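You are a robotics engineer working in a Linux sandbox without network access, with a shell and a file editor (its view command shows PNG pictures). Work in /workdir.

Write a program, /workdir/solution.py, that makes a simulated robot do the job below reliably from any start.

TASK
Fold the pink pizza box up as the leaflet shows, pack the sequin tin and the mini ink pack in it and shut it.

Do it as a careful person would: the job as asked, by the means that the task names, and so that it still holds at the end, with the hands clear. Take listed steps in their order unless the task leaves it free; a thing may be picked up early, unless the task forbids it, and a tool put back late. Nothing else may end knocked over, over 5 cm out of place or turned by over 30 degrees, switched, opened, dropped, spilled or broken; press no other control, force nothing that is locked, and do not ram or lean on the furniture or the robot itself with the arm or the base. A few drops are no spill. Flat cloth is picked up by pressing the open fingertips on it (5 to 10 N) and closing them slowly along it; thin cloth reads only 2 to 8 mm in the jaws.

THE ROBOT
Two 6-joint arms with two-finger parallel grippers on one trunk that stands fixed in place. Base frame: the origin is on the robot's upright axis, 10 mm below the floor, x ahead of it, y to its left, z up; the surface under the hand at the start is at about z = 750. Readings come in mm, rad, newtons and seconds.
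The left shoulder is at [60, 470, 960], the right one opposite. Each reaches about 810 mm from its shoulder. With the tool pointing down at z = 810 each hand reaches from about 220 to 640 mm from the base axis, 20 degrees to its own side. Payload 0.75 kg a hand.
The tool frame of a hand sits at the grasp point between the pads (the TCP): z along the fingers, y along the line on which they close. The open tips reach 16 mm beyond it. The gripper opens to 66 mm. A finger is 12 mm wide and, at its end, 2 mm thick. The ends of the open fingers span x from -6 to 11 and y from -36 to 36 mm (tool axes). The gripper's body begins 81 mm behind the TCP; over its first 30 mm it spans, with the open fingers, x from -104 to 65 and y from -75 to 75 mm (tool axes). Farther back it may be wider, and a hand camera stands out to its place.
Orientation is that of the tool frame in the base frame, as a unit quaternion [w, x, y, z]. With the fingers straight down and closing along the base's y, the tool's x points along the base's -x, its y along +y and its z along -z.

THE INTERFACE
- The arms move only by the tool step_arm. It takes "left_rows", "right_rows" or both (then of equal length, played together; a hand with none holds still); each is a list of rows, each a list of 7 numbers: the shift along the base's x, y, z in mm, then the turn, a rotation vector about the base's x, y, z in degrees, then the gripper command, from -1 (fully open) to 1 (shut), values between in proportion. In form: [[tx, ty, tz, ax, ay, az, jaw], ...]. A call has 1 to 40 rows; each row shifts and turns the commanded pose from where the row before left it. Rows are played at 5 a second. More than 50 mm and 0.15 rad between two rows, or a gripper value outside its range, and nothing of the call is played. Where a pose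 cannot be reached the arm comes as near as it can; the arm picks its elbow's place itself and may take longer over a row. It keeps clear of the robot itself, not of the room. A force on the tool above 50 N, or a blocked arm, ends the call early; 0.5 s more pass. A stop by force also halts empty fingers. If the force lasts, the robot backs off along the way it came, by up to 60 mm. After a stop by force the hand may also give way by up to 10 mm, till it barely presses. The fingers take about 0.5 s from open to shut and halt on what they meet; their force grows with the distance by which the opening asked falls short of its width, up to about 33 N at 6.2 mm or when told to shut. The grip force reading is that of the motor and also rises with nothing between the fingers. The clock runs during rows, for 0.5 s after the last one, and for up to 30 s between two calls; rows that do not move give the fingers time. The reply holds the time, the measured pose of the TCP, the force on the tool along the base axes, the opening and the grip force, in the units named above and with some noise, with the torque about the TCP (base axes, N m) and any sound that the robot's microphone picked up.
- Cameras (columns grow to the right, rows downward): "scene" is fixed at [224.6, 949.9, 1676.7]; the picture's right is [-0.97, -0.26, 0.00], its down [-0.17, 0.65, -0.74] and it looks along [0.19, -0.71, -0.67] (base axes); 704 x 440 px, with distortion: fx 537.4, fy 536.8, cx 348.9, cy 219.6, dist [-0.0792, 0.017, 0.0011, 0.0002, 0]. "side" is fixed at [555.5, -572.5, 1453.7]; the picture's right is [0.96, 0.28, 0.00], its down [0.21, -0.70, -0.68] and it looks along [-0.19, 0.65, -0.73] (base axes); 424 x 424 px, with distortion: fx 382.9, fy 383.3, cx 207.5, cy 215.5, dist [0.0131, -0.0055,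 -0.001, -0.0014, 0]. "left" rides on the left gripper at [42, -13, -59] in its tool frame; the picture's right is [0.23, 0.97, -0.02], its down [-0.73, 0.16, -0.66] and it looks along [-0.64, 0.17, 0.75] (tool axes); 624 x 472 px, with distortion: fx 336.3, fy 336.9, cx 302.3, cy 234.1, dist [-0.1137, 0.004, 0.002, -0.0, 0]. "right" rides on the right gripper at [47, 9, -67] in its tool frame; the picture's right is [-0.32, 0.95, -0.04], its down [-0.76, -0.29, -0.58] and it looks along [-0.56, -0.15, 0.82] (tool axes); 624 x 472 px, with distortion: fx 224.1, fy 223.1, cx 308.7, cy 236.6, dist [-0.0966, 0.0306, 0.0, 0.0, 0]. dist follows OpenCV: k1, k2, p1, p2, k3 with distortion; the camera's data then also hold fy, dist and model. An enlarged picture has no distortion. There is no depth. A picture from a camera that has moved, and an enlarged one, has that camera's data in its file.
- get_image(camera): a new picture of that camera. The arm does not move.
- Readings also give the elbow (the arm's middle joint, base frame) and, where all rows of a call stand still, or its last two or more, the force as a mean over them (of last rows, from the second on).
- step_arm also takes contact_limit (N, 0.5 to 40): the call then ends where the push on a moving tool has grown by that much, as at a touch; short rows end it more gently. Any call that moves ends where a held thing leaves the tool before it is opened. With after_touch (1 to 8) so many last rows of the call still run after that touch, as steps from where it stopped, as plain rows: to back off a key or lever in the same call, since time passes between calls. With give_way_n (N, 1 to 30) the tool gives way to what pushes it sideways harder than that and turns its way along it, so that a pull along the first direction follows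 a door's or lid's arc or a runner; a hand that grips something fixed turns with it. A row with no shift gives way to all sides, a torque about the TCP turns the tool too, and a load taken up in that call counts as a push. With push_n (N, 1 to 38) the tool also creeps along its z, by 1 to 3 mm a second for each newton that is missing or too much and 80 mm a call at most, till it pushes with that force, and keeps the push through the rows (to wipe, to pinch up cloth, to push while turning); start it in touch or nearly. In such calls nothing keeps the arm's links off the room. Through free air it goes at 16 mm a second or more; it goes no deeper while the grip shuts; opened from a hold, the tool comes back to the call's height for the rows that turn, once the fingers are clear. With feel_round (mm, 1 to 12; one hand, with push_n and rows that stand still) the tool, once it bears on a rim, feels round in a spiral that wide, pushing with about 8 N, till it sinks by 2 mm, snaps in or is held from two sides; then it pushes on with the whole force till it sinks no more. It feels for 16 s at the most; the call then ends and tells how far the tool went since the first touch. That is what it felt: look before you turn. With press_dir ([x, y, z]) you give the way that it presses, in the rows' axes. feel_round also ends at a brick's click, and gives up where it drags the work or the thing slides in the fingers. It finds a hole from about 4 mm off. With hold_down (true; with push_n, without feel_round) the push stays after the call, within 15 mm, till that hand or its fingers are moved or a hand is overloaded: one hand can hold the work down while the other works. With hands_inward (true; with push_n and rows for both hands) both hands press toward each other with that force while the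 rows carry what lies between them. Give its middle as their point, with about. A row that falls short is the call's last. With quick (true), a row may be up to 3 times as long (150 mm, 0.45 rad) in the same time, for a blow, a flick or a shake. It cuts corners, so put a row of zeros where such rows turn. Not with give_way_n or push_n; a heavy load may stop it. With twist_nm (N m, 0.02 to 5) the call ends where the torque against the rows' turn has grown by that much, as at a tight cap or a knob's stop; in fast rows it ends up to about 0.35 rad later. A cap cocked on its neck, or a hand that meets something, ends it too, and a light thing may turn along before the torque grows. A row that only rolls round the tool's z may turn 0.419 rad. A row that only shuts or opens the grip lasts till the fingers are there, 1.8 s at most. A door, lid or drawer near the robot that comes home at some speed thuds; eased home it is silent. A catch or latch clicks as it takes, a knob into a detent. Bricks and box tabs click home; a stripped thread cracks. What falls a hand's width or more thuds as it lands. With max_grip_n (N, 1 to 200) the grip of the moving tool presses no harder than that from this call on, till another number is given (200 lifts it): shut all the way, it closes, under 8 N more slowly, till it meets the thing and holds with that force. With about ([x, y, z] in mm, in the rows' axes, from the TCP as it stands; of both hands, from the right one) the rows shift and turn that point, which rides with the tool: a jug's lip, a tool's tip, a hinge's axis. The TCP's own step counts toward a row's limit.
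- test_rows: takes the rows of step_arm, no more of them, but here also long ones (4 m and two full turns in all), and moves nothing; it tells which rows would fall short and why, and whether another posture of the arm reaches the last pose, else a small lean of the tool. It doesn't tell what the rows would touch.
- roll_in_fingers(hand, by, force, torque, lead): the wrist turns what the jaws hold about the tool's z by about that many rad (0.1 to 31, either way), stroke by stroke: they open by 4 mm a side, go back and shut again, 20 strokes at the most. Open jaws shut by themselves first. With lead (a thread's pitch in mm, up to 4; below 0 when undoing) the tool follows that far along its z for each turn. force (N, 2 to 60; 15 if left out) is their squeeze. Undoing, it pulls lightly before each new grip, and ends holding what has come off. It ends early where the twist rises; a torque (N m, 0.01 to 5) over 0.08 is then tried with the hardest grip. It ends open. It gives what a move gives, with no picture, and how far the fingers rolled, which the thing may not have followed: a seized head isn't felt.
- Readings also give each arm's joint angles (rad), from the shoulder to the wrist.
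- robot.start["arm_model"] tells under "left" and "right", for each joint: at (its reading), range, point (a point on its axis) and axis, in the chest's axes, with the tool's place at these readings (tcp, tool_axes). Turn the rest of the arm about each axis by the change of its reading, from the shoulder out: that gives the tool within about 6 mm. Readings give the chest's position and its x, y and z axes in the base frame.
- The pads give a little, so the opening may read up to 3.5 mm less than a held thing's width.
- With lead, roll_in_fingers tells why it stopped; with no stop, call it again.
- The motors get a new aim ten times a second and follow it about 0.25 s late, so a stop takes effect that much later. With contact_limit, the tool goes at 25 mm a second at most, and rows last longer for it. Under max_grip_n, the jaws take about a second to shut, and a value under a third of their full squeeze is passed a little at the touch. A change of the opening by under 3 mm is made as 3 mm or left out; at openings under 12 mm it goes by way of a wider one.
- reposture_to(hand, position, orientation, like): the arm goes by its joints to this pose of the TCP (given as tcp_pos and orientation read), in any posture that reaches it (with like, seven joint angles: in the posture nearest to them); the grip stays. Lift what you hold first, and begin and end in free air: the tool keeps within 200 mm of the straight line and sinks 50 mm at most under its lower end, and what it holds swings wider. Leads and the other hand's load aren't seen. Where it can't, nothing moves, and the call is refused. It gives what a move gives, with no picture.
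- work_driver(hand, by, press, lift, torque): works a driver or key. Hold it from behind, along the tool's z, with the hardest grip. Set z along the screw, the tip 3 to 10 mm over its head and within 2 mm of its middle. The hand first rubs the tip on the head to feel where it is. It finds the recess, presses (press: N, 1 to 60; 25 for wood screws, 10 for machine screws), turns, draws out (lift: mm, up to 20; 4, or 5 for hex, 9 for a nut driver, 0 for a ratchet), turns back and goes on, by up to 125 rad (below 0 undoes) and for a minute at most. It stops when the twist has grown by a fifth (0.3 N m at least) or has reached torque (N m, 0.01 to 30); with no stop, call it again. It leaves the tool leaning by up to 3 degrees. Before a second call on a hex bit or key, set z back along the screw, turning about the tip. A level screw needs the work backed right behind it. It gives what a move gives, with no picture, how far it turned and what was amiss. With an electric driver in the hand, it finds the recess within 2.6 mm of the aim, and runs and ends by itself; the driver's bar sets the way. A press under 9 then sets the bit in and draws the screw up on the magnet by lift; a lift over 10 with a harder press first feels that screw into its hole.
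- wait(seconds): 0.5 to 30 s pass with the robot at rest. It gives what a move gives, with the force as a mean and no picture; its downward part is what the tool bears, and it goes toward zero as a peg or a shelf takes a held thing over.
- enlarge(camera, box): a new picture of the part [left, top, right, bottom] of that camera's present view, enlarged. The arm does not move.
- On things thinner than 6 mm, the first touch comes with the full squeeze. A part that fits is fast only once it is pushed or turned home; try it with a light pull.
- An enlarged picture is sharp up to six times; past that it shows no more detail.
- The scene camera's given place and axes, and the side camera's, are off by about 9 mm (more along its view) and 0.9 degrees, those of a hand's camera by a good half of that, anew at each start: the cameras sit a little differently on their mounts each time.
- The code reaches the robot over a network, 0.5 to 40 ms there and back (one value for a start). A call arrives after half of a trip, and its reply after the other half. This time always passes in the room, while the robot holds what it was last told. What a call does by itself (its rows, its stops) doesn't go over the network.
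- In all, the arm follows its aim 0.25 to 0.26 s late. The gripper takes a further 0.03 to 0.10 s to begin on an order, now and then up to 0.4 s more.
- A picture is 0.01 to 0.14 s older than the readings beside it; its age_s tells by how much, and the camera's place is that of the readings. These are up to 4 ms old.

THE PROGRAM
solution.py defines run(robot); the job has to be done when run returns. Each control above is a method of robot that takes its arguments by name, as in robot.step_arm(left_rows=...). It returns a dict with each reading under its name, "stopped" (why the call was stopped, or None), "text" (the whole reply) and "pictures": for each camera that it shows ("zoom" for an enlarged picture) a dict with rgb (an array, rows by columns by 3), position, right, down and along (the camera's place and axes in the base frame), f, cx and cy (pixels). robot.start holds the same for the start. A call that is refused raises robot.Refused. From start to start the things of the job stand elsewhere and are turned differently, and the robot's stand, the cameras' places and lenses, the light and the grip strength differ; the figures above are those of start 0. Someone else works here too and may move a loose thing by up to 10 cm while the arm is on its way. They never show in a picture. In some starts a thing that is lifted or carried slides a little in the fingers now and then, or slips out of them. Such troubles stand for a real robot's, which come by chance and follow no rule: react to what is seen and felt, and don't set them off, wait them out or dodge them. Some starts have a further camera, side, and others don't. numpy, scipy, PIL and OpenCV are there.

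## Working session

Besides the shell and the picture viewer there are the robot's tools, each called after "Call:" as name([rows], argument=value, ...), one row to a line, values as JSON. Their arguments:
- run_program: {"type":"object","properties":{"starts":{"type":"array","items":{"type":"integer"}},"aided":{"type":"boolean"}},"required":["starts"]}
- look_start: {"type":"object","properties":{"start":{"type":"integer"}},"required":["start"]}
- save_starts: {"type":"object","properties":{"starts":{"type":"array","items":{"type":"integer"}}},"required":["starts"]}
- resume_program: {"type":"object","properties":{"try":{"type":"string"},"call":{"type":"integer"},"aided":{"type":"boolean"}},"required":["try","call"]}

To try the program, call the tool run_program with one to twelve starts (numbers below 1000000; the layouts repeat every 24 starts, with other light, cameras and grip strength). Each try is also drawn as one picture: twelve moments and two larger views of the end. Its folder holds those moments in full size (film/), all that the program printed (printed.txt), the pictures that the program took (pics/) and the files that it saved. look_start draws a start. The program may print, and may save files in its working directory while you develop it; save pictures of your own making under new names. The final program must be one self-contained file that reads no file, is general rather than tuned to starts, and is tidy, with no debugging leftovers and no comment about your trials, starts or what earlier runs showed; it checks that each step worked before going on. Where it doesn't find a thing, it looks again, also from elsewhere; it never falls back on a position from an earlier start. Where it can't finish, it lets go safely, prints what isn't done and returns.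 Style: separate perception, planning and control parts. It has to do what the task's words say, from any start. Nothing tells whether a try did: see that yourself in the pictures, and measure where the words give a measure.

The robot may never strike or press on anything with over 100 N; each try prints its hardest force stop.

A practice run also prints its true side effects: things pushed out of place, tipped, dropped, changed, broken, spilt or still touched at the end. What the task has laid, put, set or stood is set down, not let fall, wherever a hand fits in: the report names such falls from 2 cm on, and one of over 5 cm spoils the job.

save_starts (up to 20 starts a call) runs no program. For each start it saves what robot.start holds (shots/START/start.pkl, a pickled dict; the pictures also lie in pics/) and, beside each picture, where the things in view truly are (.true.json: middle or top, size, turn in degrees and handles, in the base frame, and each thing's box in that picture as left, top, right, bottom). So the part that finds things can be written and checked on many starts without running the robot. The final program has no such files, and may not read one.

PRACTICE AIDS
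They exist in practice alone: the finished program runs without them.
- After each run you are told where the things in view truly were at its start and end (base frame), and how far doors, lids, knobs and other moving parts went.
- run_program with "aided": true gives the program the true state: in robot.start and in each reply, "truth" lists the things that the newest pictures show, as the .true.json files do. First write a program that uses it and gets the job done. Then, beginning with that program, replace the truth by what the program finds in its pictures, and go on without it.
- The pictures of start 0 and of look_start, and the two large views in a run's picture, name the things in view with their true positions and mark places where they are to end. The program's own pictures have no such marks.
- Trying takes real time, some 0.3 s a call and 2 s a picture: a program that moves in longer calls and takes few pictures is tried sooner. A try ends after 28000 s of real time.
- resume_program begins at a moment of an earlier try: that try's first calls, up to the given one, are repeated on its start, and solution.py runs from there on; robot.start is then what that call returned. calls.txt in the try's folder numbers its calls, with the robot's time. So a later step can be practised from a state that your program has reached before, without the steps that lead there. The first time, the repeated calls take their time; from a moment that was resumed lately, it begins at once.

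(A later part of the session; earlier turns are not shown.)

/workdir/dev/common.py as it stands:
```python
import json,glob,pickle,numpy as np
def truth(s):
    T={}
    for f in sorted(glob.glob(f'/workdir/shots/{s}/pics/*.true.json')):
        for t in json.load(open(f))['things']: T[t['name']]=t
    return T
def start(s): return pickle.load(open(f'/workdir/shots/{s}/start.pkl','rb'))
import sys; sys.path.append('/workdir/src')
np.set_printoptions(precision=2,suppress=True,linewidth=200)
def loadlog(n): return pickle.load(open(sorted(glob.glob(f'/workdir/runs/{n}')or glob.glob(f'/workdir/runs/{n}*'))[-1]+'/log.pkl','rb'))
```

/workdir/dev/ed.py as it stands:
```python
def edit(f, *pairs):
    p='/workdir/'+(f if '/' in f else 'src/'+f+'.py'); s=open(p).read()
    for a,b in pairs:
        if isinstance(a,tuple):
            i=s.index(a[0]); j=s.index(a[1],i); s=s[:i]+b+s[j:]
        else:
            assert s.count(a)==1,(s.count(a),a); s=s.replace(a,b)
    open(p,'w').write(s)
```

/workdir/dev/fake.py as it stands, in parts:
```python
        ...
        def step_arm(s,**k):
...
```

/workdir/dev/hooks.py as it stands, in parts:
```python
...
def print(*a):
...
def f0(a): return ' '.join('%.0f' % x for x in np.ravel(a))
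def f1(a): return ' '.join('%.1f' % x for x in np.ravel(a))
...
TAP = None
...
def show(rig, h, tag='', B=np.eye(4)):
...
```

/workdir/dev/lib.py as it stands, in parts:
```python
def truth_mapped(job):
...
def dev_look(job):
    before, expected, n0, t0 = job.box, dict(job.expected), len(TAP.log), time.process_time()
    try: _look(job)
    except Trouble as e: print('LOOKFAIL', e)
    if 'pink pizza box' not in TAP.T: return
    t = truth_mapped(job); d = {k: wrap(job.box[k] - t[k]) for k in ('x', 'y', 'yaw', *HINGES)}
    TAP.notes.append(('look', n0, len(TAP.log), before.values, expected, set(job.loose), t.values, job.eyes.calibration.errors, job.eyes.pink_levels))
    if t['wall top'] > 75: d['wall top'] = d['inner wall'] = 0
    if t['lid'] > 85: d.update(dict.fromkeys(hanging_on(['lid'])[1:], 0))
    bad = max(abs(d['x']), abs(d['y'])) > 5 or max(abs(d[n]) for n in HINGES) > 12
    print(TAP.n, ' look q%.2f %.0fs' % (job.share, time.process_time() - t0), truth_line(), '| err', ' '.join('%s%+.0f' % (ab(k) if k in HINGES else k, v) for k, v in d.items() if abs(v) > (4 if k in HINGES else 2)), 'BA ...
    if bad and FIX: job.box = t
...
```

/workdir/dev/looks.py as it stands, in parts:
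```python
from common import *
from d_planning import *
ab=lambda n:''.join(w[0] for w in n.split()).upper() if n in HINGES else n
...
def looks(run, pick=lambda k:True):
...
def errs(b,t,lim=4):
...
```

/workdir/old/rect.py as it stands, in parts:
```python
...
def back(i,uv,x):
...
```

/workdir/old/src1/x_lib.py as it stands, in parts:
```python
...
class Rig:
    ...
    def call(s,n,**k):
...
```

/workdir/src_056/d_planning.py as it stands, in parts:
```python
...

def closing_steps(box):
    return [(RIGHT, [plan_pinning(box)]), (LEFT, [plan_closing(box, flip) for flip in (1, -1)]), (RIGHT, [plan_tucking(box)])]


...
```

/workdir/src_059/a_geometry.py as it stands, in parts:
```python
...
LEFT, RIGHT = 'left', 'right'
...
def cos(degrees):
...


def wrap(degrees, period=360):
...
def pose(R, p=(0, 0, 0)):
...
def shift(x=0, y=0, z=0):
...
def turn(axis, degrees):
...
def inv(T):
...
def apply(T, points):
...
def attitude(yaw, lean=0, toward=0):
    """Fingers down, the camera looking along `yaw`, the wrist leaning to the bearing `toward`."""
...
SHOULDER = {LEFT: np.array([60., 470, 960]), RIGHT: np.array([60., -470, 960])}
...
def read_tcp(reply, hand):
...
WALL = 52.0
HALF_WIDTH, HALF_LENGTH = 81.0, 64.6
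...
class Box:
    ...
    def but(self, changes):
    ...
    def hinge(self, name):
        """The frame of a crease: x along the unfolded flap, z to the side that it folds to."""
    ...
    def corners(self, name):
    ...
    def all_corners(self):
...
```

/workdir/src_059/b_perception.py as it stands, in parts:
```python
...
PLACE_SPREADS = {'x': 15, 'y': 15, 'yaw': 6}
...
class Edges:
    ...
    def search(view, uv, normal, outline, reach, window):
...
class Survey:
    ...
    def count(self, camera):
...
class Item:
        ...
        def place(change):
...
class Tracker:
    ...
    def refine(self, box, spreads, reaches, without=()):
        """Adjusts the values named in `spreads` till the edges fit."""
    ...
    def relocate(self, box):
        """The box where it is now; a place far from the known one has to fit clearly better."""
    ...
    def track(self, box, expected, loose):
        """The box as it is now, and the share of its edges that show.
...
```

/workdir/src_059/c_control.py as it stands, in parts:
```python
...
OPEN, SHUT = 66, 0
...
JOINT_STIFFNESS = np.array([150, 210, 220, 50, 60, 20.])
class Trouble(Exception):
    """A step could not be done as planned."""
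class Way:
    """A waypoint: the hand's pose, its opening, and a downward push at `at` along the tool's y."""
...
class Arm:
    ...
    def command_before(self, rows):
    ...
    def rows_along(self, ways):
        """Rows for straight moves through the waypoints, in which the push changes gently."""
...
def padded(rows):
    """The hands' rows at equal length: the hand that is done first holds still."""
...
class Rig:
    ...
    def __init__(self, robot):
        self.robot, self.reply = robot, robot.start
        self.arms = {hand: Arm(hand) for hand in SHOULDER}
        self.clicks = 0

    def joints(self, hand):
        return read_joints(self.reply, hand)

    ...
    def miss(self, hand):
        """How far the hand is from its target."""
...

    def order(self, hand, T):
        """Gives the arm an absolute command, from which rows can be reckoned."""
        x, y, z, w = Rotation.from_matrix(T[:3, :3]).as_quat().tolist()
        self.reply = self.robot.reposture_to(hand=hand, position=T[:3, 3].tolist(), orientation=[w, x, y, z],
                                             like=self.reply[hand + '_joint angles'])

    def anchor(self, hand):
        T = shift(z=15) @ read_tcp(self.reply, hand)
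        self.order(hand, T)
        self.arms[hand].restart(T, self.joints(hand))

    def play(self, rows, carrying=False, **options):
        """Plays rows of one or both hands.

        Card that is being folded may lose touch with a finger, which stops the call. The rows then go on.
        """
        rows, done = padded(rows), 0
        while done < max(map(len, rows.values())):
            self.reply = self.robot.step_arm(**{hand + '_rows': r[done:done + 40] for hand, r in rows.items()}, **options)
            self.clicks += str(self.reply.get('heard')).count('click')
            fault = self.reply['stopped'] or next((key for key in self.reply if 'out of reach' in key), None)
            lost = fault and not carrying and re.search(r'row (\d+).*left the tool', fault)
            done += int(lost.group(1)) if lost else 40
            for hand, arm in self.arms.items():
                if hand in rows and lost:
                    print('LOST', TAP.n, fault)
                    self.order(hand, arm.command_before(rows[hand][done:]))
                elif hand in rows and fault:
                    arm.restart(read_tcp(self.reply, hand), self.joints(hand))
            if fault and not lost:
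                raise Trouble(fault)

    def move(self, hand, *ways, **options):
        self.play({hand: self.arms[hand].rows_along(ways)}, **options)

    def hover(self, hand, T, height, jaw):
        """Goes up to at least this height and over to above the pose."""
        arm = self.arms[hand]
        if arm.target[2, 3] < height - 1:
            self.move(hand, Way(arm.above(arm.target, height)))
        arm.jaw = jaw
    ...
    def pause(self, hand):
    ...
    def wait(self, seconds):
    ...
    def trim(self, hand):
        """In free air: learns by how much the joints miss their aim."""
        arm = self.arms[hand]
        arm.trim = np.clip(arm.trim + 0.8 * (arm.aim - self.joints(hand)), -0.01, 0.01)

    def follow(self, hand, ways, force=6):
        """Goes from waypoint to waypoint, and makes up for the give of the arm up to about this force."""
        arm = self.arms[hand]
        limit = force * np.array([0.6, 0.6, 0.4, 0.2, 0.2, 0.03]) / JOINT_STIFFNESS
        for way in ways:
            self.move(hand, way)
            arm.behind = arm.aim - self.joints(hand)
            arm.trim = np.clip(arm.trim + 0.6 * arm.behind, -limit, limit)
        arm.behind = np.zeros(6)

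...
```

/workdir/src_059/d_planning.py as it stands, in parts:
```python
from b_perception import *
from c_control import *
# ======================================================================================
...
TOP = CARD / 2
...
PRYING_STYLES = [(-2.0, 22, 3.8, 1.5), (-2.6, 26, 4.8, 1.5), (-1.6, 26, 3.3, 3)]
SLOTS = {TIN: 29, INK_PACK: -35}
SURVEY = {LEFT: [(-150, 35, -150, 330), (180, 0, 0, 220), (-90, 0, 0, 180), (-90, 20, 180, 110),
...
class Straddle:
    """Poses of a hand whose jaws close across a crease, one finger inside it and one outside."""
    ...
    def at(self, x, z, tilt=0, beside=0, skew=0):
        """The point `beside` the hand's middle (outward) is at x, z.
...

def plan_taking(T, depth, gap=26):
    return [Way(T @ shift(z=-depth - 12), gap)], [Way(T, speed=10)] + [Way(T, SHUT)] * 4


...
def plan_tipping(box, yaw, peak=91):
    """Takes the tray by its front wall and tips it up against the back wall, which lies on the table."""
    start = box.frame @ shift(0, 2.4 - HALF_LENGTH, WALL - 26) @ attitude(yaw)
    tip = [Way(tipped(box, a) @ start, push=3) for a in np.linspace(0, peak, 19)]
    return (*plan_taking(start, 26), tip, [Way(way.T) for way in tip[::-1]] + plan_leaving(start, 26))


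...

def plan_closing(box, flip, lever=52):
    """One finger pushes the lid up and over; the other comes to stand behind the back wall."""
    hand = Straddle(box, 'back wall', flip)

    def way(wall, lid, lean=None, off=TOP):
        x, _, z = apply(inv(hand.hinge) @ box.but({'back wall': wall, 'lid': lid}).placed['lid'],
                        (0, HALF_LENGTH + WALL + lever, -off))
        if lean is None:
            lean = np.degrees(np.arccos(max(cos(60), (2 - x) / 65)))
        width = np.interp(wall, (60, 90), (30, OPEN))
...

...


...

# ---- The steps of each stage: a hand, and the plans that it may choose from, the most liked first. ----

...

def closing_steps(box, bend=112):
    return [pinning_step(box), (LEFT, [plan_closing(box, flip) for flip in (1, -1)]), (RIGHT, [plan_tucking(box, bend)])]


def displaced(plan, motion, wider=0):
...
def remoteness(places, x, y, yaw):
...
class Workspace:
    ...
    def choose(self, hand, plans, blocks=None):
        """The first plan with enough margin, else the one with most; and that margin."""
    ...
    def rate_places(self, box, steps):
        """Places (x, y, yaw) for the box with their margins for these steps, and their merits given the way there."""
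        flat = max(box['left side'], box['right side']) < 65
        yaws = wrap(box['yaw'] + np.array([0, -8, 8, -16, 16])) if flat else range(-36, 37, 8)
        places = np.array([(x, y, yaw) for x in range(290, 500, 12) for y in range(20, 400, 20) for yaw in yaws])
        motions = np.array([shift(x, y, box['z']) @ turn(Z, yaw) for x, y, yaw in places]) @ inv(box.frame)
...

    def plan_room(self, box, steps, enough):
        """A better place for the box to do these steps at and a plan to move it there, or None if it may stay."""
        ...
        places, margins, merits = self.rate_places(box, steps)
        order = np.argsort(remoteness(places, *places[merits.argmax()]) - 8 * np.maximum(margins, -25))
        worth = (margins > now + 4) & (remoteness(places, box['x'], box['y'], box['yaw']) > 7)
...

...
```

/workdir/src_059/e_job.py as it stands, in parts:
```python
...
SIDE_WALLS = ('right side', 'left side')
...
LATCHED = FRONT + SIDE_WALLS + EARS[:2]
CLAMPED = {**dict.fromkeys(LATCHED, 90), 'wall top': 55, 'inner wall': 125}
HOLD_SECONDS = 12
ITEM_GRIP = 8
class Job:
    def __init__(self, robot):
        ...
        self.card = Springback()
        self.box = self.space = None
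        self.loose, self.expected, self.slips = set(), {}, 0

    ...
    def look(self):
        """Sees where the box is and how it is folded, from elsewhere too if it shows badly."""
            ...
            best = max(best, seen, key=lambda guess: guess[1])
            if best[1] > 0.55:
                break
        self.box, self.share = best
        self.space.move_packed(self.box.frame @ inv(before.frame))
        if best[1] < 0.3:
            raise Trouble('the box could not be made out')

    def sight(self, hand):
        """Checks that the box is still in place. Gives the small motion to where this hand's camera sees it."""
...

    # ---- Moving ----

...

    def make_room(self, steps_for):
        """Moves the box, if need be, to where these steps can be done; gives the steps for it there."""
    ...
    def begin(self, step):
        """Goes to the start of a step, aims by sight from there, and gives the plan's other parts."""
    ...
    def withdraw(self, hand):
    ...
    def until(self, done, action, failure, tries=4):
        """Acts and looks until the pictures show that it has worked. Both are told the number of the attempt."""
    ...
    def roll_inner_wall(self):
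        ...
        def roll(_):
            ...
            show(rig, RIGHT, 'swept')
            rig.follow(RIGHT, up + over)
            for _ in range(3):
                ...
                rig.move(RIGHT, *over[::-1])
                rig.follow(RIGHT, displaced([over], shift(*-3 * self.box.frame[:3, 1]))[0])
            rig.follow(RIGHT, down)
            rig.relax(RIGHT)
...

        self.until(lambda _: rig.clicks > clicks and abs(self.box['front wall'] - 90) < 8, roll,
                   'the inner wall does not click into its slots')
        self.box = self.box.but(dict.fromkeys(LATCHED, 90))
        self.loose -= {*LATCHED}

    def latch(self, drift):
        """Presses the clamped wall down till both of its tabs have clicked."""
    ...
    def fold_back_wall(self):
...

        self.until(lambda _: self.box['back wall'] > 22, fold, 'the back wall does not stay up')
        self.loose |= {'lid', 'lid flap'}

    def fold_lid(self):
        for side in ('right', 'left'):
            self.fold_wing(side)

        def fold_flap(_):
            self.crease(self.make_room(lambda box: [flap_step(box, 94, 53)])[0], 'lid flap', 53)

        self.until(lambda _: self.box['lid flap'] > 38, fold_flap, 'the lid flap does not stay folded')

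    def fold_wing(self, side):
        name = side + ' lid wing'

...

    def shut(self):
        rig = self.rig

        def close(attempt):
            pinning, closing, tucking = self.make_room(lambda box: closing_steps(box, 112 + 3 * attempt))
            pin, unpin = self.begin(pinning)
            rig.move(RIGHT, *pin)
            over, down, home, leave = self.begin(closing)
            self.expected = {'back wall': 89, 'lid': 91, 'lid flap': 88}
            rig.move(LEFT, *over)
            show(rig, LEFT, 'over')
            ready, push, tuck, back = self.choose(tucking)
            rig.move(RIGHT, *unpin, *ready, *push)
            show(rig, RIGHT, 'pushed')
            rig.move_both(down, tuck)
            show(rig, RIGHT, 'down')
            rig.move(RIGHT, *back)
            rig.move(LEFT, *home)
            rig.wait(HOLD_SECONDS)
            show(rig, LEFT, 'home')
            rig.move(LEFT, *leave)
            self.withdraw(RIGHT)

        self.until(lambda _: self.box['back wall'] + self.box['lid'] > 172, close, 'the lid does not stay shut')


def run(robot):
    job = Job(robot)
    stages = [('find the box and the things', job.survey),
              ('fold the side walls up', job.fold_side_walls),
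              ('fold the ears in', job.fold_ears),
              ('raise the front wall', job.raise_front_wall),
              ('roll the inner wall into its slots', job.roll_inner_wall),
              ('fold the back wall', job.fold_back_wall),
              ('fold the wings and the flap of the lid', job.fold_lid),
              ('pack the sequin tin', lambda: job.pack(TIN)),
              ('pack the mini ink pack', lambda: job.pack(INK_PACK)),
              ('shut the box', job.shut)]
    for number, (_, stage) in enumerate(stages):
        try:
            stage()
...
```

```bash
cd /workdir/dev
cat > /tmp/e.py <<'E'
from ed import edit
edit('c_control',
(("    def order(self, hand, T):","    def move(self, hand"), '''    def order(self, hand, T):
        """Gives the arm an absolute command, from which rows can be reckoned."""
        x, y, z, w = Rotation.from_matrix(T[:3, :3]).as_quat().tolist()
        try:
            self.reply = self.robot.reposture_to(hand=hand, position=T[:3, 3].tolist(), orientation=[w, x, y, z],
                                                 like=self.reply[hand + '_joint angles'])
        except self.robot.Refused as refusal:
            self.restart(hand)
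            raise Trouble(refusal)

    def restart(self, hand):
        self.arms[hand].restart(read_tcp(self.reply, hand), self.joints(hand))

    def anchor(self, hand):
        T = shift(z=15) @ read_tcp(self.reply, hand)
        with suppress(Trouble):
            self.order(hand, T)
            self.arms[hand].restart(T, self.joints(hand))

    def play(self, rows, carrying=False, **options):
        """Plays rows of one or both hands. A stop resets the commands of both; an idle hand gets its own back.

        Card that is being folded may lose touch with a finger, which stops the call. The rows then go on.
        """
        rows, done = padded(rows), 0
        while done < max(map(len, rows.values())):
            self.reply = self.robot.step_arm(**{hand + '_rows': r[done:done + 40] for hand, r in rows.items()}, **options)
            self.clicks += str(self.reply.get('heard')).count('click')
            fault = self.reply['stopped'] or next((key for key in self.reply if 'out of reach' in key), None)
            lost = fault and not carrying and re.search(r'row (\\d+).*left the tool', fault)
            done += int(lost.group(1)) if lost else 40
            if fault: print('FAULT', TAP.n, fault[:90])
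            for hand, arm in self.arms.items() if fault else ():
                if lost or hand not in rows:
                    self.order(hand, arm.command_before(rows.get(hand, [])[done:]))
                else:
                    self.restart(hand)
            if fault and not lost:
                raise Trouble(fault)

'''),
("        self.clicks = 0\n", "        self.clicks = 0\n        for hand in SHOULDER:\n            self.restart(hand)\n"),
('''        """In free air: learns by how much the joints miss their aim."""
        arm = self.arms[hand]
''','''        """In free air: learns by how much the joints miss their aim. A command that has gone astray is renewed."""
        arm = self.arms[hand]
        if np.linalg.norm(self.miss(hand)) > 9:
            print('ASTRAY', TAP.n, self.miss(hand))
            self.order(hand, arm.command)
'''),
)
s=open('../src/c_control.py').read()
s=s[:s.index("    def follow(self")]+'''    def follow(self, ways, force=6):
        """The hands pass their waypoints in step, and make up for the give of the arms up to about this force."""
        limit = force * np.array([0.6, 0.6, 0.4, 0.2, 0.2, 0.03]) / JOINT_STIFFNESS
        arms = [self.arms[hand] for hand in ways]
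        for step in zip(*ways.values()):
            self.play({arm.hand: arm.rows_along([way]) for arm, way in zip(arms, step)})
            for arm in arms:
                arm.behind = arm.aim - self.joints(arm.hand)
                arm.trim = np.clip(arm.trim + 0.6 * arm.behind, -limit, limit)
        for arm in arms:
            arm.behind = np.zeros(6)

    def relax(self, *hands):
        for hand in hands:
            self.arms[hand].trim = np.zeros(6)
'''
open('../src/c_control.py','w').write(s)
edit('d_planning',
('''def plan_taking(T, depth, gap=26):
    return [Way(T @ shift(z=-depth - 12), gap)], [Way(T, speed=10)] + [Way(T, SHUT)] * 4''',
'''def plan_taking(T, depth, gap=26, grip=SHUT):
    return [Way(T @ shift(z=-depth - 12), gap)], [Way(T, speed=10)] + [Way(T, grip)] * 4'''),
('''tips it up against the back wall, which lies on the table."""''','''tips it up against the back wall, which lies on the table.

    The grip is light, for a hard one squeezes the tabs out of their slots.
    """'''),
("(*plan_taking(start, 26), tip,","(*plan_taking(start, 26, grip=3.6), tip,"),
(("def plan_closing(","# ---- The steps of each"),'''def plan_closing(box, flip):
    """One finger pushes the lid up and over; the other comes to stand behind the back wall.

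    A lid that is bent already is pushed close to its crease till the back wall is upright.
    """
    hand = Straddle(box, 'back wall', flip)
    bent = box['lid'] > 25
    near = 12 if bent else 52

    def way(wall, lid, lever=52, lean=None, off=TOP):
        x, _, z = apply(inv(hand.hinge) @ box.but({'back wall': wall, 'lid': lid}).placed['lid'],
                        (0, HALF_LENGTH + WALL + lever, -off))
        if lean is None:
            lean = np.degrees(np.arccos(max(cos(60), (2 - x) / 65)))
        width = np.clip((2 - x) / cos(lean), 22, OPEN) if bent else np.interp(wall, (60, 90), (30, OPEN))
        return Way(hand.at(x, z, -lean, -width / 2), width, speed=5)

    wall, lid = box['back wall'], box['lid']
    ready = way(wall, lid, near, 66, 12)
    up = [way(a, lid, near, lean) for a, lean in np.linspace((wall, 66), (90, 60), 8)]
    over = [way(90, a, lever) for a, lever in np.linspace((lid, near), (AJAR[0], 52), 13)]
    home = [way(90, a) for a in np.linspace(AJAR[-1], 90, 5)] + [Way(way(90, 94).T, push=6)] * 2
    return ([Way(ready.T @ shift(z=-75), ready.jaw)], [ready] + up + over, [way(90, a) for a in AJAR], home,
            [way(90, 86), Way(way(90, 86).T @ shift(z=-50))])


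def plan_tucking(box, bend=108):
    """The fingertips push the lid's flap in and follow it down to the front wall.

    They bend it no more than they must, for it is the flap's spring that keeps the lid shut.
    """
    def way(lid, flap, lever, off=0):
        crease = box.but({'back wall': 90, 'lid': lid}).hinge('lid flap')
        point = apply(crease @ turn(Y, -flap), (min(lever, crease[2, 3] - box['z'] - WALL - 10), 0, -TOP - 2 - off))
        return Way(pose((box.frame @ attitude(90, 55, -90))[:3, :3], point), 50, speed=5)

    ready = way(AJAR[0], box['lid flap'], 22, 24)
    push = [way(AJAR[0], a, lever) for a, lever in np.linspace((box['lid flap'], 22), (HALF_SHUT['lid flap'], 30), 7)]
    push_on = [way(AJAR[0], a, 32) for a in np.linspace(HALF_SHUT['lid flap'], bend, 4)]
    down = [way(a, bend, 32) for a in AJAR]
    return [Way(ready.T @ shift(z=-50), 50), ready], push, push_on, down, [Way(down[-1].T @ shift(z=-30))]


'''),
("def closing_steps(box, bend=112):","def closing_steps(box):"),("[plan_tucking(box, bend)]","[plan_tucking(box)]"),
("SLOTS = {","AJAR = np.linspace(60, 75, 7)\nHALF_SHUT = {'back wall': 89, 'lid': 60, 'lid flap': 94}\nSLOTS = {"),
(("        yaws = wrap(box['yaw'] +","    def plan_room"),'''        yaws = wrap(box['yaw'] + np.array([0, -10, 10])) if flat else range(-36, 37, 8)
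        places = np.array([(x, y, yaw) for x in range(290, 500, 12) for y in range(20, 400, 20) for yaw in yaws])
        way, turning = remoteness(places, box['x'], box['y'], box['yaw'] * flat), np.abs(wrap(places[:, 2] - box['yaw']))
        cost = 0.06 * way + 1.5 * turning if flat else 0.01 * way
        places, cost = (values[way > 10 * turning * flat] for values in (places, cost))
        motions = np.array([shift(x, y, box['z']) @ turn(Z, yaw) for x, y, yaw in places]) @ inv(box.frame)
        margins = np.concatenate([self.margins(box, steps, some) for some in np.array_split(motions, 8)])
        return places, margins, margins - cost

'''),
('''and their merits given the way there."""''','''and their merits given the way there.

        Flat card turns under the fingertips only a little, and only on a long way.
        """'''),
("order = np.argsort(remoteness(places, *places[merits.argmax()]) - 8 * np.maximum(margins, -25))","order = np.argsort(remoteness(places, *places[merits.argmax()]) - 8 * np.maximum(merits, -30))"),
)
edit('e_job',
("rig.follow(RIGHT, up + over)","rig.follow({RIGHT: up + over})"),
("rig.follow(RIGHT, displaced([over], shift(*-3 * self.box.frame[:3, 1]))[0])","rig.follow({RIGHT: displaced([over], shift(*-3 * self.box.frame[:3, 1]))[0]})"),
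("rig.follow(RIGHT, down)","rig.follow({RIGHT: down})"),
(("    def sight(self, hand):","    # ---- Moving"),'''    def sight(self, hand, bends=()):
        """Checks that the box, with these bends, is still in place. Gives the motion to where this hand's camera sees it."""
        self.rig.pause(hand)
        box, unsure = self.box.but(bends), dict.fromkeys(bends, 3)
        tracker = self.eyes.tracker((hand, 'scene'), box.all_corners(), 90)
        seen = tracker.refine(box, {**PLACE_SPREADS, **unsure}, (8, 8, 4, 2)) if bends else tracker.relocate(box)
        if np.abs(seen.corners('base') - box.corners('base')).max() > 16:
            raise Trouble('the box has been moved')
        del tracker.sights[1:]
        seen = tracker.refine(seen, {'x': 1, 'y': 1, 'yaw': 0.3, **unsure}, (4, 2))
        if bends: print(TAP.n, 'sight', f1([seen[k] - box[k] for k in ('x', 'y', 'yaw')]), f0([seen[k] for k in bends]), 'true', f1([truth_mapped(self)[k] - box[k] for k in ('x', 'y', 'yaw')] if TAP.T else []))
        return seen.frame @ inv(box.frame)

'''),
(("    def shut(self):","def run(robot)"),'''    def shut(self):
        rig = self.rig

        def close(attempt):
            pinning, closing, tucking = self.make_room(closing_steps)
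            pin, unpin = self.begin(pinning)
            rig.move(RIGHT, *pin)
            over, (ready, push, *tuck) = self.begin(closing)[0], self.choose(tucking)
            self.expected = {'back wall': 89, 'lid': 91, 'lid flap': 88}
            rig.move(LEFT, *over[:-2])
            rig.follow({LEFT: over[-2:]})
            show(rig, LEFT, 'over')
            rig.move(RIGHT, *unpin, *ready)
            rig.follow({LEFT: repeat(over[-1]), RIGHT: push}, 9)
            show(rig, RIGHT, 'pushed')
            down, home, leave, *tuck = displaced([*self.choose(closing)[2:], *tuck], self.sight(RIGHT, HALF_SHUT))
            self.tuck_flap(down, *tuck)
            rig.move(LEFT, *home)
            rig.wait(30 if attempt else HOLD_SECONDS)
            show(rig, LEFT, 'home')
            rig.move(LEFT, *leave)
            self.withdraw(RIGHT)

        self.until(lambda _: self.box['back wall'] + self.box['lid'] > 172, close, 'the lid does not stay shut')

    def tuck_flap(self, lower, push, guide, back):
        """Lowers the lid while its flap is held in. If the flap lands on the front wall, it is nudged off it."""
        rig = self.rig
        rig.follow({LEFT: lower[:1] * len(push) + lower + lower[-1:], RIGHT: push + guide + guide[-1:]}, 9)
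        for nudge in range(2, 15, 2):
            show(rig, LEFT, 'down'); show(rig, RIGHT, ' right')
            if rig.miss(LEFT)[2] < 3:
                break
            rig.follow({LEFT: lower[-1:] * 2, RIGHT: repeat(Way(shift(*nudge * self.box.frame[:3, 1]) @ guide[-1].T))}, 9)
        else:
            raise Trouble('the lid does not go down')
        rig.relax(LEFT, RIGHT)
        rig.move(RIGHT, *back)


'''),
)
E
PYTHONPATH=. python3 /tmp/e.py; head -16 ../src/a_geometry.py; cat tr.py looks.py fake.py
```

```text
"""Folds the pizza box as its leaflet shows, packs the tin and the ink pack, and shuts it.

Lengths are in mm and angles in degrees, but for joint angles and rotation vectors (rad).
"""
import re
from contextlib import suppress
from itertools import accumulate, chain

import cv2
import numpy as np
from scipy.ndimage import binary_opening
from scipy.optimize import least_squares, minimize
from scipy.spatial.transform import Rotation

# ======================================================================================
# Geometry
"""replays the tracker: tr.py RUNGLOB [from_call]"""
from looks import *
import time
loose={}
for k in looks(sys.argv[1]):
    ls=loose.setdefault(k.run,set()); ls|=set(k.expected)&set(HINGES)
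    if 'inner wall' in ls: ls|={'front wall','wall top'}
    if 'back wall' in ls: ls|=set(hanging_on(['back wall']))
    if k.n<int((sys.argv+['0'])[2]): continue
    t=time.time(); b,q=k.tracker().track(k.before,k.expected,(ls-k.locked) if k.run.startswith('055') else k.locked); e=errs(b,k.truth,3)
    if e or q<0.55: print(k.run,k.n,[ab(x) for x in k.expected],'q%.2f %.0fs'%(q,time.time()-t),e,flush=True)
from common import *
from d_planning import *
ab=lambda n:''.join(w[0] for w in n.split()).upper() if n in HINGES else n
class Look: pass
def looks(run, pick=lambda k:True):
    for d in sorted(glob.glob(f'/workdir/runs/{run}')):
        L=pickle.load(open(d+'/log.pkl','rb')); N=pickle.load(open(d+'/notes.pkl','rb'))
        for note in N:
            if note[0]!='look': continue
            k=Look(); _,n0,k.n,before,k.expected,k.locked,truth,errors,k.levels=note
            k.before,k.truth,k.cal,k.run=Box(before),Box(truth),Calibration(errors),d.split('/')[-1]; k.n-=1
            if not pick(k): continue
            k.views=[]
            for name,a,r in L[n0:k.n+1]:
                if name in('enlarge','get_image'): k.views.append(View(a['camera'],list(r['pictures'].values())[0],last))
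                else: last=r
            k.tracker=lambda views=None,k=k:Tracker(views or k.views[:3],k.cal,k.levels,k.truth.all_corners().mean(0))
            yield k
def errs(b,t,lim=4):
    d={k:wrap(b[k]-t[k]) for k in('x','y','yaw',*HINGES)}
    return ' '.join('%s%+.0f'%(ab(k),v) for k,v in d.items() if abs(v)>(lim if k in HINGES else 2.5))
def draw(view,cal,box,names=PANELS,col=(0,255,0),im=None):
    im=view.rgb.copy() if im is None else im
    for n in names: cv2.polylines(im,[view.project(cal.camera(view),box.corners(n)).astype(np.int32)],True,col,1)
    return im
def tile(ims,c,w):
    h=w*3//4; out=[]
    for a in ims:
        if a.ndim==2: a=cv2.cvtColor(np.clip(a,0,255).astype(np.uint8),cv2.COLOR_GRAY2RGB)
        s=min(w/a.shape[1],h/a.shape[0]); a=cv2.resize(a,None,fx=s,fy=s,interpolation=cv2.INTER_AREA)[:h,:w]; o=np.zeros((h,w,3),np.uint8); o[:a.shape[0],:a.shape[1]]=a; out.append(o)
    while len(out)%c: out.append(out[0]*0)
    cv2.imwrite('/workdir/dev/a.png',np.vstack([np.hstack(out[i:i+c]) for i in range(0,len(out),c)])[:,:,::-1])
"""kinematic dry run of the dev build from saved survey states: fake.py RUNGLOB"""
import sys,glob,os,runpy
os.chdir('/tmp'); src=open('/workdir/solution.py').read()
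for d in sorted(sum([glob.glob('/workdir/runs/'+a) for a in sys.argv[1:]],[])):
    G={'__name__':'sol'}; exec(src,G); globals().update({k:v for k,v in G.items() if k not in('print','__name__')}); out=[]
    fs=sorted(glob.glob(d+'/state*.pkl'),key=lambda f:int(f.split('state')[1][:-4]))
    if not fs: continue
    class F:
        T={}; n=0; log=[]
        def step_arm(s,**k):
            r=dict(job.rig.reply,stopped=None,heard='click, click')
            for h,a in job.rig.arms.items():
                r[h+'_joint angles']=list(np.insert(a.aim*([-1,1,1,-1,1,-1] if h=='left' else 1),2,0))
            return r
        wait=step_arm
    G['TAP']=F(); (job,_),_=G['_U'](open(fs[0],'rb')).load(); G['print']=lambda *a:out.append(' '.join(map(str,a)).strip().replace('move to ','>')); G['show']=lambda *a:0
    def look(j):
        j.box=j.box.but(j.expected); j.expected={}; c=j.box.all_corners(); j.go_look(LEFT,(c.min(0)+c.max(0))/2,attitude(*BOX_SEARCH[0][:3]),BOX_SEARCH[0][3])
    def find(j,items,near):
        for *t,h,_ in ITEM_SEARCH[:2]: j.go_look(RIGHT,near,attitude(*t),h)
    Job.look=look; Job.find_items=find; Job.look_closely=lambda *a:0; Job.sight=lambda *a:np.eye(4); job.loose=set(); job.slips=0; Rig.squeeze=lambda *a:9; Rig.width=lambda *a:6; Job.holds=lambda *a:True; job.space.packed=[]; Job.recover=lambda j:0
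    for a in job.rig.arms.values(): a.push=0; a.behind=np.zeros(6)
    Eyes.tracker=lambda *a:type('x',(),{'has_moved':lambda *a:False})()
    for st in STAGES[1:]:
        name,*args=st.split(); out.append('|'+name.split('_')[-2:][0][:4])
        try: getattr(job,name)(*[G[a] for a in args])
        except Trouble as e: out.append('FAILED %s'%e); break
    print(d.split('start')[1],*out)
```

```bash
cd /workdir/dev && sed -i 's/from itertools import accumulate, chain/from itertools import accumulate, chain, repeat/' ../src/a_geometry.py && cat > t1.py <<'E'
from looks import *
import time
for s in (10,2,8,9,11,13,14,15,18,19):
  for k in looks('059_start%d'%s, lambda k: set(k.expected)=={'back wall'}):
    t=time.time(); b,q=k.tracker().track(k.before,{**k.expected,'front wall':90},k.locked|{'front wall'}); 
    print(k.run,k.n,'q%.2f %.0fs'%(q,time.time()-t),'FW%.0f'%b['front wall'],errs(b,k.truth,3),flush=True)
E
python3 t1.py
```

```text
059_start10 494 q0.40 5s FW100 x+5 y+3 FW+47 WT+47 IW+24 BW+6 L-7 LS+7 LFE+3 RBE-9
059_start2 460 q0.68 4s FW89 WT+7 IW-6
059_start8 479 q0.67 4s FW89 
059_start9 374 q0.71 4s FW90 WT+7 IW-6
059_start11 388 q0.74 4s FW89 WT+7 IW-6
059_start13 443 q0.73 4s FW90 WT+7 IW-6
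059_start14 541 q0.75 4s FW88 WT+6 IW-5
059_start15 418 q0.75 4s FW90 WT+3
059_start18 423 q0.77 4s FW90 WT+4
059_start19 396 q0.77 5s FW88 WT+5 IW-4
```

```bash
cd /workdir/dev && cat > t1.py <<'E'
from looks import *
import time
S={'front wall':50,'wall top':40,'inner wall':68,'left side':82,'right side':82}
for s in (10,2,8,9,13):
  for k in looks('059_start%d'%s, lambda k: set(k.expected)=={'back wall'}):
    t=time.time(); b,q=k.tracker().track(k.before.but(S),k.expected,k.locked|{*S}); 
    print(k.run,k.n,'q%.2f %.0fs'%(q,time.time()-t),'FW%.0f'%b['front wall'],errs(b,k.truth,3),flush=True)
E
python3 t1.py
```

```text
059_start10 494 q0.67 3s FW53 IW+3 BW+6 L-7 LFE+3 RS-5
059_start2 460 q0.74 6s FW89 WT+28 IW-27
059_start8 479 q0.70 5s FW89 WT+18 IW-17
059_start9 374 q0.73 5s FW89 WT+26 IW-26
059_start13 443 q0.74 4s FW91 WT-44 IW-30
```

```bash
cd /workdir/dev && cat > /tmp/e.py <<'E'
from ed import edit
edit('e_job',
('''        self.loose |= {'lid', 'lid flap'}
''','''        self.loose |= {'lid', 'lid flap'}
        if self.fit < GOOD_FIT:
            self.check_front_wall()

    def check_front_wall(self):
        """Looks whether the inner wall has sprung out of its slots, and if so rolls it in again."""
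        self.box = self.box.but(SPRUNG)
        self.loose |= {*LATCHED}
        self.look()
        if self.box['front wall'] < 70:
            self.roll_inner_wall()
        self.note_latched()
'''),
('''                   'the inner wall does not click into its slots')
''','''                   'the inner wall does not click into its slots')
        self.note_latched()

    def note_latched(self):
'''),
("self.box, self.share = best","self.box, self.fit = best"),
("if best[1] > 0.55:","if best[1] > GOOD_FIT:"),("if best[1] < 0.3:","if self.fit < 0.3:"),
("self.box = self.space = None","self.box = self.fit = self.space = None"),
("HOLD_SECONDS = 12","SPRUNG = {'front wall': 50, 'wall top': 40, 'inner wall': 68, **dict.fromkeys(SIDE_WALLS, 82)}\nGOOD_FIT = 0.58\nHOLD_SECONDS = 12"),
)
E
PYTHONPATH=. python3 /tmp/e.py; sed -i 's/job.share/job.fit/' lib.py; python3 tips.py right FW,WT,IW,LFE,RFE,LS 059_start10:345-362 059_start13:375-391 | cut -c1-130
```

```text
== 059_start10
345 tips -24.6 -92.7 69.1 | -24.8 -68.9 90.5 F -10 -10 4 g0 FW81 WT4 IW13 LFE87 RFE89 LS77 t0 
346 tips -24.3 -93.0 54.3 | -24.6 -56.6 86.8 F -8 -9 4 g0 FW90 WT5 IW13 LFE90 RFE90 LS77 t0 
347 tips -24.0 -92.1 49.9 | -24.3 -50.6 87.1 F -9 -11 4 g0 FW90 WT7 IW17 LFE92 RFE90 LS77 t0 
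348 tips -24.0 -90.9 44.6 | -24.2 -45.0 86.1 F -9 -10 5 g0 FW90 WT9 IW22 LFE93 RFE90 LS77 t0 
349 tips -23.4 -88.8 40.2 | -23.9 -39.8 84.4 F -8 -9 6 g0 FW90 WT12 IW28 LFE94 RFE90 LS77 t0 
350 tips -24.0 -86.1 37.6 | -24.2 -36.8 81.5 F -8 -10 6 g0 FW90 WT14 IW32 LFE95 RFE90 LS77 t0 
351 tips -23.9 -87.5 33.9 | -23.9 -36.2 75.5 F 11 9 -3 g0 FW90 WT16 IW39 LFE96 RFE90 LS77 t0 
352 tips -23.4 -90.0 33.9 | -23.6 -37.0 73.3 F 10 9 -3 g0 FW90 WT16 IW41 LFE96 RFE90 LS78 t0 
353 tips -23.7 -92.6 31.8 | -24.1 -37.8 68.2 F -2 -4 -1 g0 FW90 WT17 IW48 LFE97 RFE90 LS78 t0 
354 tips -23.3 -93.2 31.7 | -23.6 -36.3 65.1 F -7 -10 6 g1 FW90 WT17 IW58 LFE98 RFE90 LS79 t0 
355 tips -22.5 -93.8 34.0 | -23.3 -34.8 63.3 F -10 -13 7 g0 FW91 WT17 IW64 LFE100 RFE102 LS80 t0 
356 tips -20.2 -92.5 34.7 | -22.1 -34.6 59.1 F -10 -15 11 g0 FW91 WT17 IW71 LFE100 RFE117 LS81 t0 
357 tips -20.9 -89.6 37.6 | -22.3 -33.4 57.8 F -10 -14 14 g0 FW91 WT16 IW75 LFE101 RFE117 LS82 t0 
358 tips -20.2 -90.2 38.9 | -21.6 -33.2 56.2 F -11 -17 15 g0 FW91 WT17 IW77 LFE101 RFE120 LS83 t0 
359 tips -20.5 -89.3 38.1 | -22.0 -34.4 49.2 F -10 -15 16 g3 FW91 WT17 IW94 LFE97 RFE111 LS86 t0 
360 tips -19.4 -89.1 41.7 | -20.9 -33.7 47.6 F -9 -13 16 g0 FW91 WT17 IW94 LFE97 RFE110 LS86 t0 
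361 tips -18.8 -84.9 45.6 | -20.0 -32.5 47.0 F -9 -14 18 g0 FW91 WT17 IW96 LFE97 RFE110 LS86 t0 
362 tips -25.7 -96.1 25.8 | -27.3 -40.8 61.7 F 9 10 -5 g0 FW82 WT11 IW79 LFE88 RFE104 LS81 t0 
== 059_start13
375 tips -24.0 -87.1 69.1 | -24.2 -63.7 90.3 F -10 -11 2 g0 FW84 WT4 IW15 LFE88 RFE90 LS76 t0 
376 tips -22.1 -87.4 56.7 | -22.3 -51.3 89.2 F -8 -10 4 g0 FW90 WT6 IW17 LFE92 RFE90 LS76 t0 
377 tips -22.3 -87.9 51.3 | -22.3 -46.7 88.7 F -7 -11 4 g0 FW90 WT8 IW22 LFE93 RFE90 LS76 t0 
378 tips -22.5 -87.0 46.2 | -22.6 -41.0 87.8 F -7 -10 5 g0 FW90 WT10 IW26 LFE94 RFE90 LS76 t0 
379 tips -23.7 -86.5 40.8 | -23.4 -37.6 85.0 F -8 -8 5 g0 FW90 WT12 IW31 LFE95 RFE90 LS76 t0 
380 tips -23.5 -82.7 36.2 | -23.7 -33.3 80.0 F -7 -9 5 g0 FW90 WT14 IW38 LFE96 RFE90 LS76 t0 
381 tips -24.1 -84.7 34.4 | -24.2 -33.7 76.3 F 11 10 -3 g0 FW87 WT15 IW49 LFE94 RFE90 LS76 t0 
382 tips -24.1 -87.0 33.6 | -24.3 -34.0 73.0 F 7 7 -1 g0 FW86 WT14 IW56 LFE93 RFE90 LS77 t0 
383 tips -23.1 -88.7 32.9 | -23.5 -33.8 69.6 F -3 -5 1 g0 FW85 WT14 IW63 LFE94 RFE90 LS77 t0 
384 tips -23.5 -86.3 33.7 | -24.3 -29.6 67.3 F -8 -10 6 g0 FW88 WT14 IW66 LFE98 RFE90 LS78 t0 
385 tips -22.8 -87.6 35.5 | -22.9 -28.7 65.2 F -7 -8 8 g0 FW89 WT13 IW69 LFE100 RFE90 LS79 t0 
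386 tips -22.3 -86.7 36.3 | -22.7 -27.5 61.6 F -7 -7 9 g3 FW90 WT12 IW74 LFE103 RFE91 LS80 t0 
387 tips -24.1 -92.2 20.5 | -23.1 -34.1 39.5 F -4 -6 2 g2 FW88 WT13 IW112 LFE89 RFE90 LS86 t0 
388 tips -24.4 -92.3 24.1 | -22.9 -35.9 39.2 F -8 -12 4 g0 FW88 WT13 IW114 LFE89 RFE90 LS86 t0 
389 tips -24.6 -89.4 27.8 | -23.9 -34.7 37.4 F -9 -14 4 g1 FW90 WT12 IW116 LFE90 RFE90 LS85 t0 
390 tips -24.2 -87.5 28.1 | -22.9 -32.1 33.1 F -10 -15 4 g0 FW90 WT11 IW119 LFE90 RFE90 LS86 t0 
391 tips -24.6 -85.4 26.8 | -24.2 -32.8 26.5 F -10 -18 4 g0 FW90 WT12 IW126 LFE90 RFE90 LS87 t0 
```

```bash
cd /workdir && for s in 2 8 9 10 11 13 14 15 16 17 18 19; do echo -n "$s: "; awk '/ half /{printf "%s", ($0 ~ /(S|W)[12][0-9]/)?"+":"-"} / peak /{printf "%s ", ($0 ~ /(S|W)[34][0-9]/)?"+":"x"} /fold_side_walls done/{printf " | "}' runs/059_start$s/dev.txt; echo; done; sed -n '/survey done/,/raise_front_wall done/p' runs/059_start14/dev.txt | grep -v " ear \|FE8\|BE8" | cut -c1-100
```

```text
2: -+x ++ ++  | -++ 
8: ++ ++  | -----++ 
9: ++ ++  | ++ 
10: ++ -++  | ++ 
11: +x ++  | ++ 
13: ++ -++  | ++ 
14: -+x +x ++ --+x ++  | +x -++ 
15: ++ -++  | ++ 
16: ++ 
17: ++ ++  | ++ 
18: ++ ++  | ++ 
19: ++ ++  | ++ 
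[69 survey done]
  move to 338 160 9
81  look q0.96 1s B 338 167 9  | err  
88 pinch e 2 1 1 F22 w50.5/10 B 337 167 10 
89 half e -2 3 -1 F19 w45.2/0 B 336 168 10 
96  look q0.94 2s B 331 169 9  | err  
103 pinch e 1 1 0 F23 w47.9/10 B 331 169 10 
104 half e -3 4 0 F22 w47.9/10 B 327 171 10 RS22
106 peak e -3 2 -4 F23 w41.0/0 B 330 170 10 t1 RS2
114  look q0.94 2s B 328 169 9 RS6 | err  
121 pinch e 1 3 1 F24 w47.5/12 B 328 171 9 t1 RS1
122 half e -1 4 1 F23 w47.5/11 B 326 171 10 RS22
124 peak e -3 5 -4 F23 w39.9/0 B 327 172 10 t1 RS1
132  look q0.94 2s B 325 170 9 RS6 | err  
139 pinch e 2 1 1 F21 w48.3/12 B 325 171 9 t1 RS2
140 half e -2 4 -0 F19 w48.3/12 B 322 172 10 RS23
142 peak e -2 2 0 F26 w47.9/11 B 323 171 10 RS43
150  look q0.94 2s B 321 171 9 RS22 | err  
157 crease right side e 2 -1 3 F12 w2.7/6 B 318 171 8 RS92
164  look q0.76 2s B 322 172 8 RS53 | err  
171 crease right side e 1 -1 1 F5 w1.1/25 B 321 172 8 t1 RS136
177  look q0.87 2s B 322 175 7 RS77 | err  
184 crease right side e 1 1 -1 F4 w1.1/25 B 324 176 8 RS137
191  look q0.88 2s B 323 176 7 RS78 | err  
  move to 434 160 12
203  look q0.88 1s B 440 168 12  | err  
210 pinch e 7 -0 1 F34 w45.2/2 B 436 166 12 
211 half e 3 0 -1 F32 w42.2/0 B 438 165 12 
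218  look q0.87 2s B 445 170 11  | err  
225 pinch e 5 -0 1 F33 w49.4/7 B 443 169 11 
226 half e 1 0 -1 F31 w43.3/0 B 444 169 11 
233  look q0.86 2s B 448 172 11 LS3 | err  
240 pinch e 4 0 1 F27 w47.9/8 B 445 171 11 LS0
241 half e 1 0 1 F29 w47.9/7 B 446 171 11 LS22
243 peak e -0 1 -2 F20 w42.6/0 B 447 171 11 LS1
251  look q0.86 2s B 449 170 11 LS6 | err  
258 pinch e 4 1 1 F30 w47.1/7 B 446 169 11 t1 LS1
259 half e 1 2 1 F28 w46.7/6 B 449 169 11 LS22
261 peak e -2 3 0 F25 w46.7/6 B 452 167 11 LS42
269  look q0.85 2s B 453 168 11 LS21 | err  
  move to 434 160 12
281  look q0.87 1s B 434 165 12  | err  
288 crease left side e 1 -1 3 F12 w1.1/26 B 432 167 12 LS99
295  look q0.83 2s B 435 171 14 LS57 | err  
302 crease left side e -1 1 -0 F18 w1.1/25 B 436 173 13 t1 LS136
309  look q0.81 2s B 433 173 15 LS80 | err  
[309 fold_side_walls done]
  move to 386 200 -4
321  look q0.86 1s B 390 200 -4  | err  
[389 fold_ears done]
396 pinch e 3 -0 1 F24 w46.0/8 B 389 191 -6 
397 half e -2 -1 2 F21 w45.6/8 B 387 195 -6 IW22
399 peak e -3 0 -3 F18 w40.7/0 B 391 194 -7 WT-3 IW3 LS75 LFE93 RFE91
414 pinch e 3 -1 1 F23 w46.4/7 B 392 194 -7 
415 half e -3 -1 -0 F21 w41.8/0 B 391 196 -7 
422  look q0.82 2s B 391 204 -7  | err  
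429 pinch e 1 -1 1 F25 w46.4/8 B 389 205 -7 
430 half e -2 -3 0 F24 w46.4/7 B 389 208 -7 WT-0 IW23
432 peak e -2 0 0 F26 w46.4/7 B 396 205 -9 IW43 RFE95
454 crease front wall e -0 -0 -2 F14 w1.1/25 B 396 210 -8 FW63 WT-4 IW-6
462  look q0.78 4s B 392 212 -8 FW34 WT1 IW7 | err  
[462 raise_front_wall done]
```

```bash
cd /workdir && sed -n '/fold_ears done/,/raise_front_wall done/p' runs/059_start8/dev.txt | cut -c1-100; grep -B1 -h " half " runs/059_start{2,10,13,15,11,9}/dev.txt | grep -v "^--" | paste - - | sed 's/B [-0-9 ]*\t/| /' | cut -c1-120
```

```text
[269 fold_ears done]
276 pinch e 8 -0 -1 F22 w43.8/2 B 408 269 -10 
277 half e 5 -1 -4 F20 w41.5/0 B 408 271 -10 
284  look q0.78 2s B 409 281 -9  | err  
291 pinch e 8 -0 -1 F22 w42.0/2 B 409 281 -9 
292 half e 3 -2 -4 F20 w39.2/0 B 409 285 -10 
299  look q0.79 2s B 409 296 -9  | err  
306 pinch e 6 0 -1 F23 w42.0/0 B 409 294 -9 
307 half e 4 -1 -4 F20 w41.0/0 B 409 296 -9 
314  look q0.79 2s B 410 305 -9  | err  
321 pinch e 7 -0 -1 F21 w42.0/0 B 409 305 -9 
322 half e 3 -1 -4 F20 w41.0/0 B 409 307 -9 
329  look q0.80 2s B 411 317 -9  | err  
336 pinch e 7 -0 -1 F24 w43.5/1 B 411 317 -9 
337 half e 4 -0 -3 F21 w41.0/0 B 411 318 -9 
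344  look q0.79 2s B 412 329 -9  | err  
351 pinch e 4 -0 -1 F25 w45.8/7 B 412 327 -9 
352 half e 4 -1 -2 F22 w45.5/6 B 412 327 -9 IW21
354 peak e 3 1 -1 F29 w45.5/10 B 412 327 -9 IW42 RFE96
362  look q0.77 2s B 417 332 -8 IW21 RFE89 | err  
  move to 398 260 -12
374  look q0.77 1s B 404 258 -12 RS76 | err  
388 crease front wall e -2 -1 2 F25 w0.8/33 B 406 258 -12 FW62 WT-5 IW-4
396  look q0.77 4s B 402 259 -12 FW32 WT1 IW9 | err  
[396 raise_front_wall done]
76 pinch e 5 1 -1 F25 w50.2/11 | 77 half e 3 1 -3 F22 w43.7/0 B 449 295 127 
91 pinch e 3 0 -0 F28 w48.9/13 | 92 half e 3 1 -1 F33 w47.8/12 B 450 295 127 RS23
109 pinch e 4 1 -1 F28 w48.6/11 B 448 295 127 t1 RS1	110 half e 4 1 -2 F31 w48.6/10 B 449 295 127 RS23
181 pinch e 5 -1 -0 F31 w47.8/11 | 182 half e 4 -1 -1 F35 w47.5/11 B 442 274 -5 LS23
321 pinch e 5 -1 1 F26 w42.1/0 | 322 half e 0 -3 -2 F20 w40.5/0 B 429 272 -15 
336 pinch e 2 -2 1 F24 w47.2/6 | 337 half e 0 -2 -0 F21 w47.2/7 B 429 285 -15 IW22
76 pinch e 2 -0 -1 F18 w49.7/10 | 77 half e -1 2 -2 F19 w48.5/6 B 307 173 -5 RS22
147 pinch e 3 -0 -1 F22 w48.8/13 | 148 half e 1 -1 -3 F23 w43.7/0 B 442 215 2 
162 pinch e 4 -0 -1 F28 w48.3/16 | 163 half e 4 -0 -1 F31 w48.1/16 B 441 214 1 LS23
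288 pinch e 4 -0 -0 F22 w45.3/14 | 289 half e 1 -2 -0 F23 w45.1/12 B 402 248 -6 IW22
108 pinch e 3 1 -1 F20 w49.8/8 | 109 half e -2 6 -2 F18 w49.6/8 B 286 202 10 RS22
166 pinch e 4 -3 -1 F23 w49.0/8 | 167 half e 0 -2 -2 F23 w42.8/0 B 430 241 19 
193 pinch e 3 -4 -1 F28 w48.6/8 | 194 half e 1 -2 -1 F31 w48.4/8 B 421 238 19 LS23
318 pinch e 1 -2 -1 F23 w47.6/8 | 319 half e -3 -4 -2 F21 w47.4/8 B 344 238 -6 IW22
104 pinch e 1 0 1 F23 w49.2/10 | 105 half e 0 0 0 F21 w49.0/13 B 306 208 -27 RS23
162 pinch e 3 -0 0 F25 w46.9/9 | 163 half e 1 0 -0 F18 w43.4/0 B 431 222 9 
177 pinch e 5 -0 0 F32 w47.1/9 | 178 half e 4 -0 1 F30 w46.9/8 B 430 221 7 LS24
303 pinch e 1 1 1 F28 w46.8/17 | 304 half e -1 -1 1 F26 w46.6/16 B 396 222 3 IW22
92 pinch e 2 0 -1 F21 w51.3/7 | 93 half e -2 2 -1 F18 w50.6/5 B 304 180 -7 RS22
150 pinch e 3 -0 -0 F24 w47.4/6 | 151 half e 2 -0 -1 F26 w47.4/6 B 426 201 3 LS22
276 pinch e 1 0 -1 F21 w45.3/5 | 277 half e -0 -0 -0 F18 w45.3/4 B 390 217 -3 IW21
76 pinch e 1 -1 -1 F23 w48.2/6 | 77 half e 1 -1 -2 F26 w48.2/6 B 477 149 30 LS22
134 pinch e 0 0 -1 F19 w48.6/5 | 135 half e -0 0 -0 F20 w48.2/5 B 406 183 28 RS22
260 pinch e 2 -1 -0 F23 w47.9/8 | 261 half e -2 -3 -2 F19 w47.9/8 B 391 200 -6 WT3 IW19
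```

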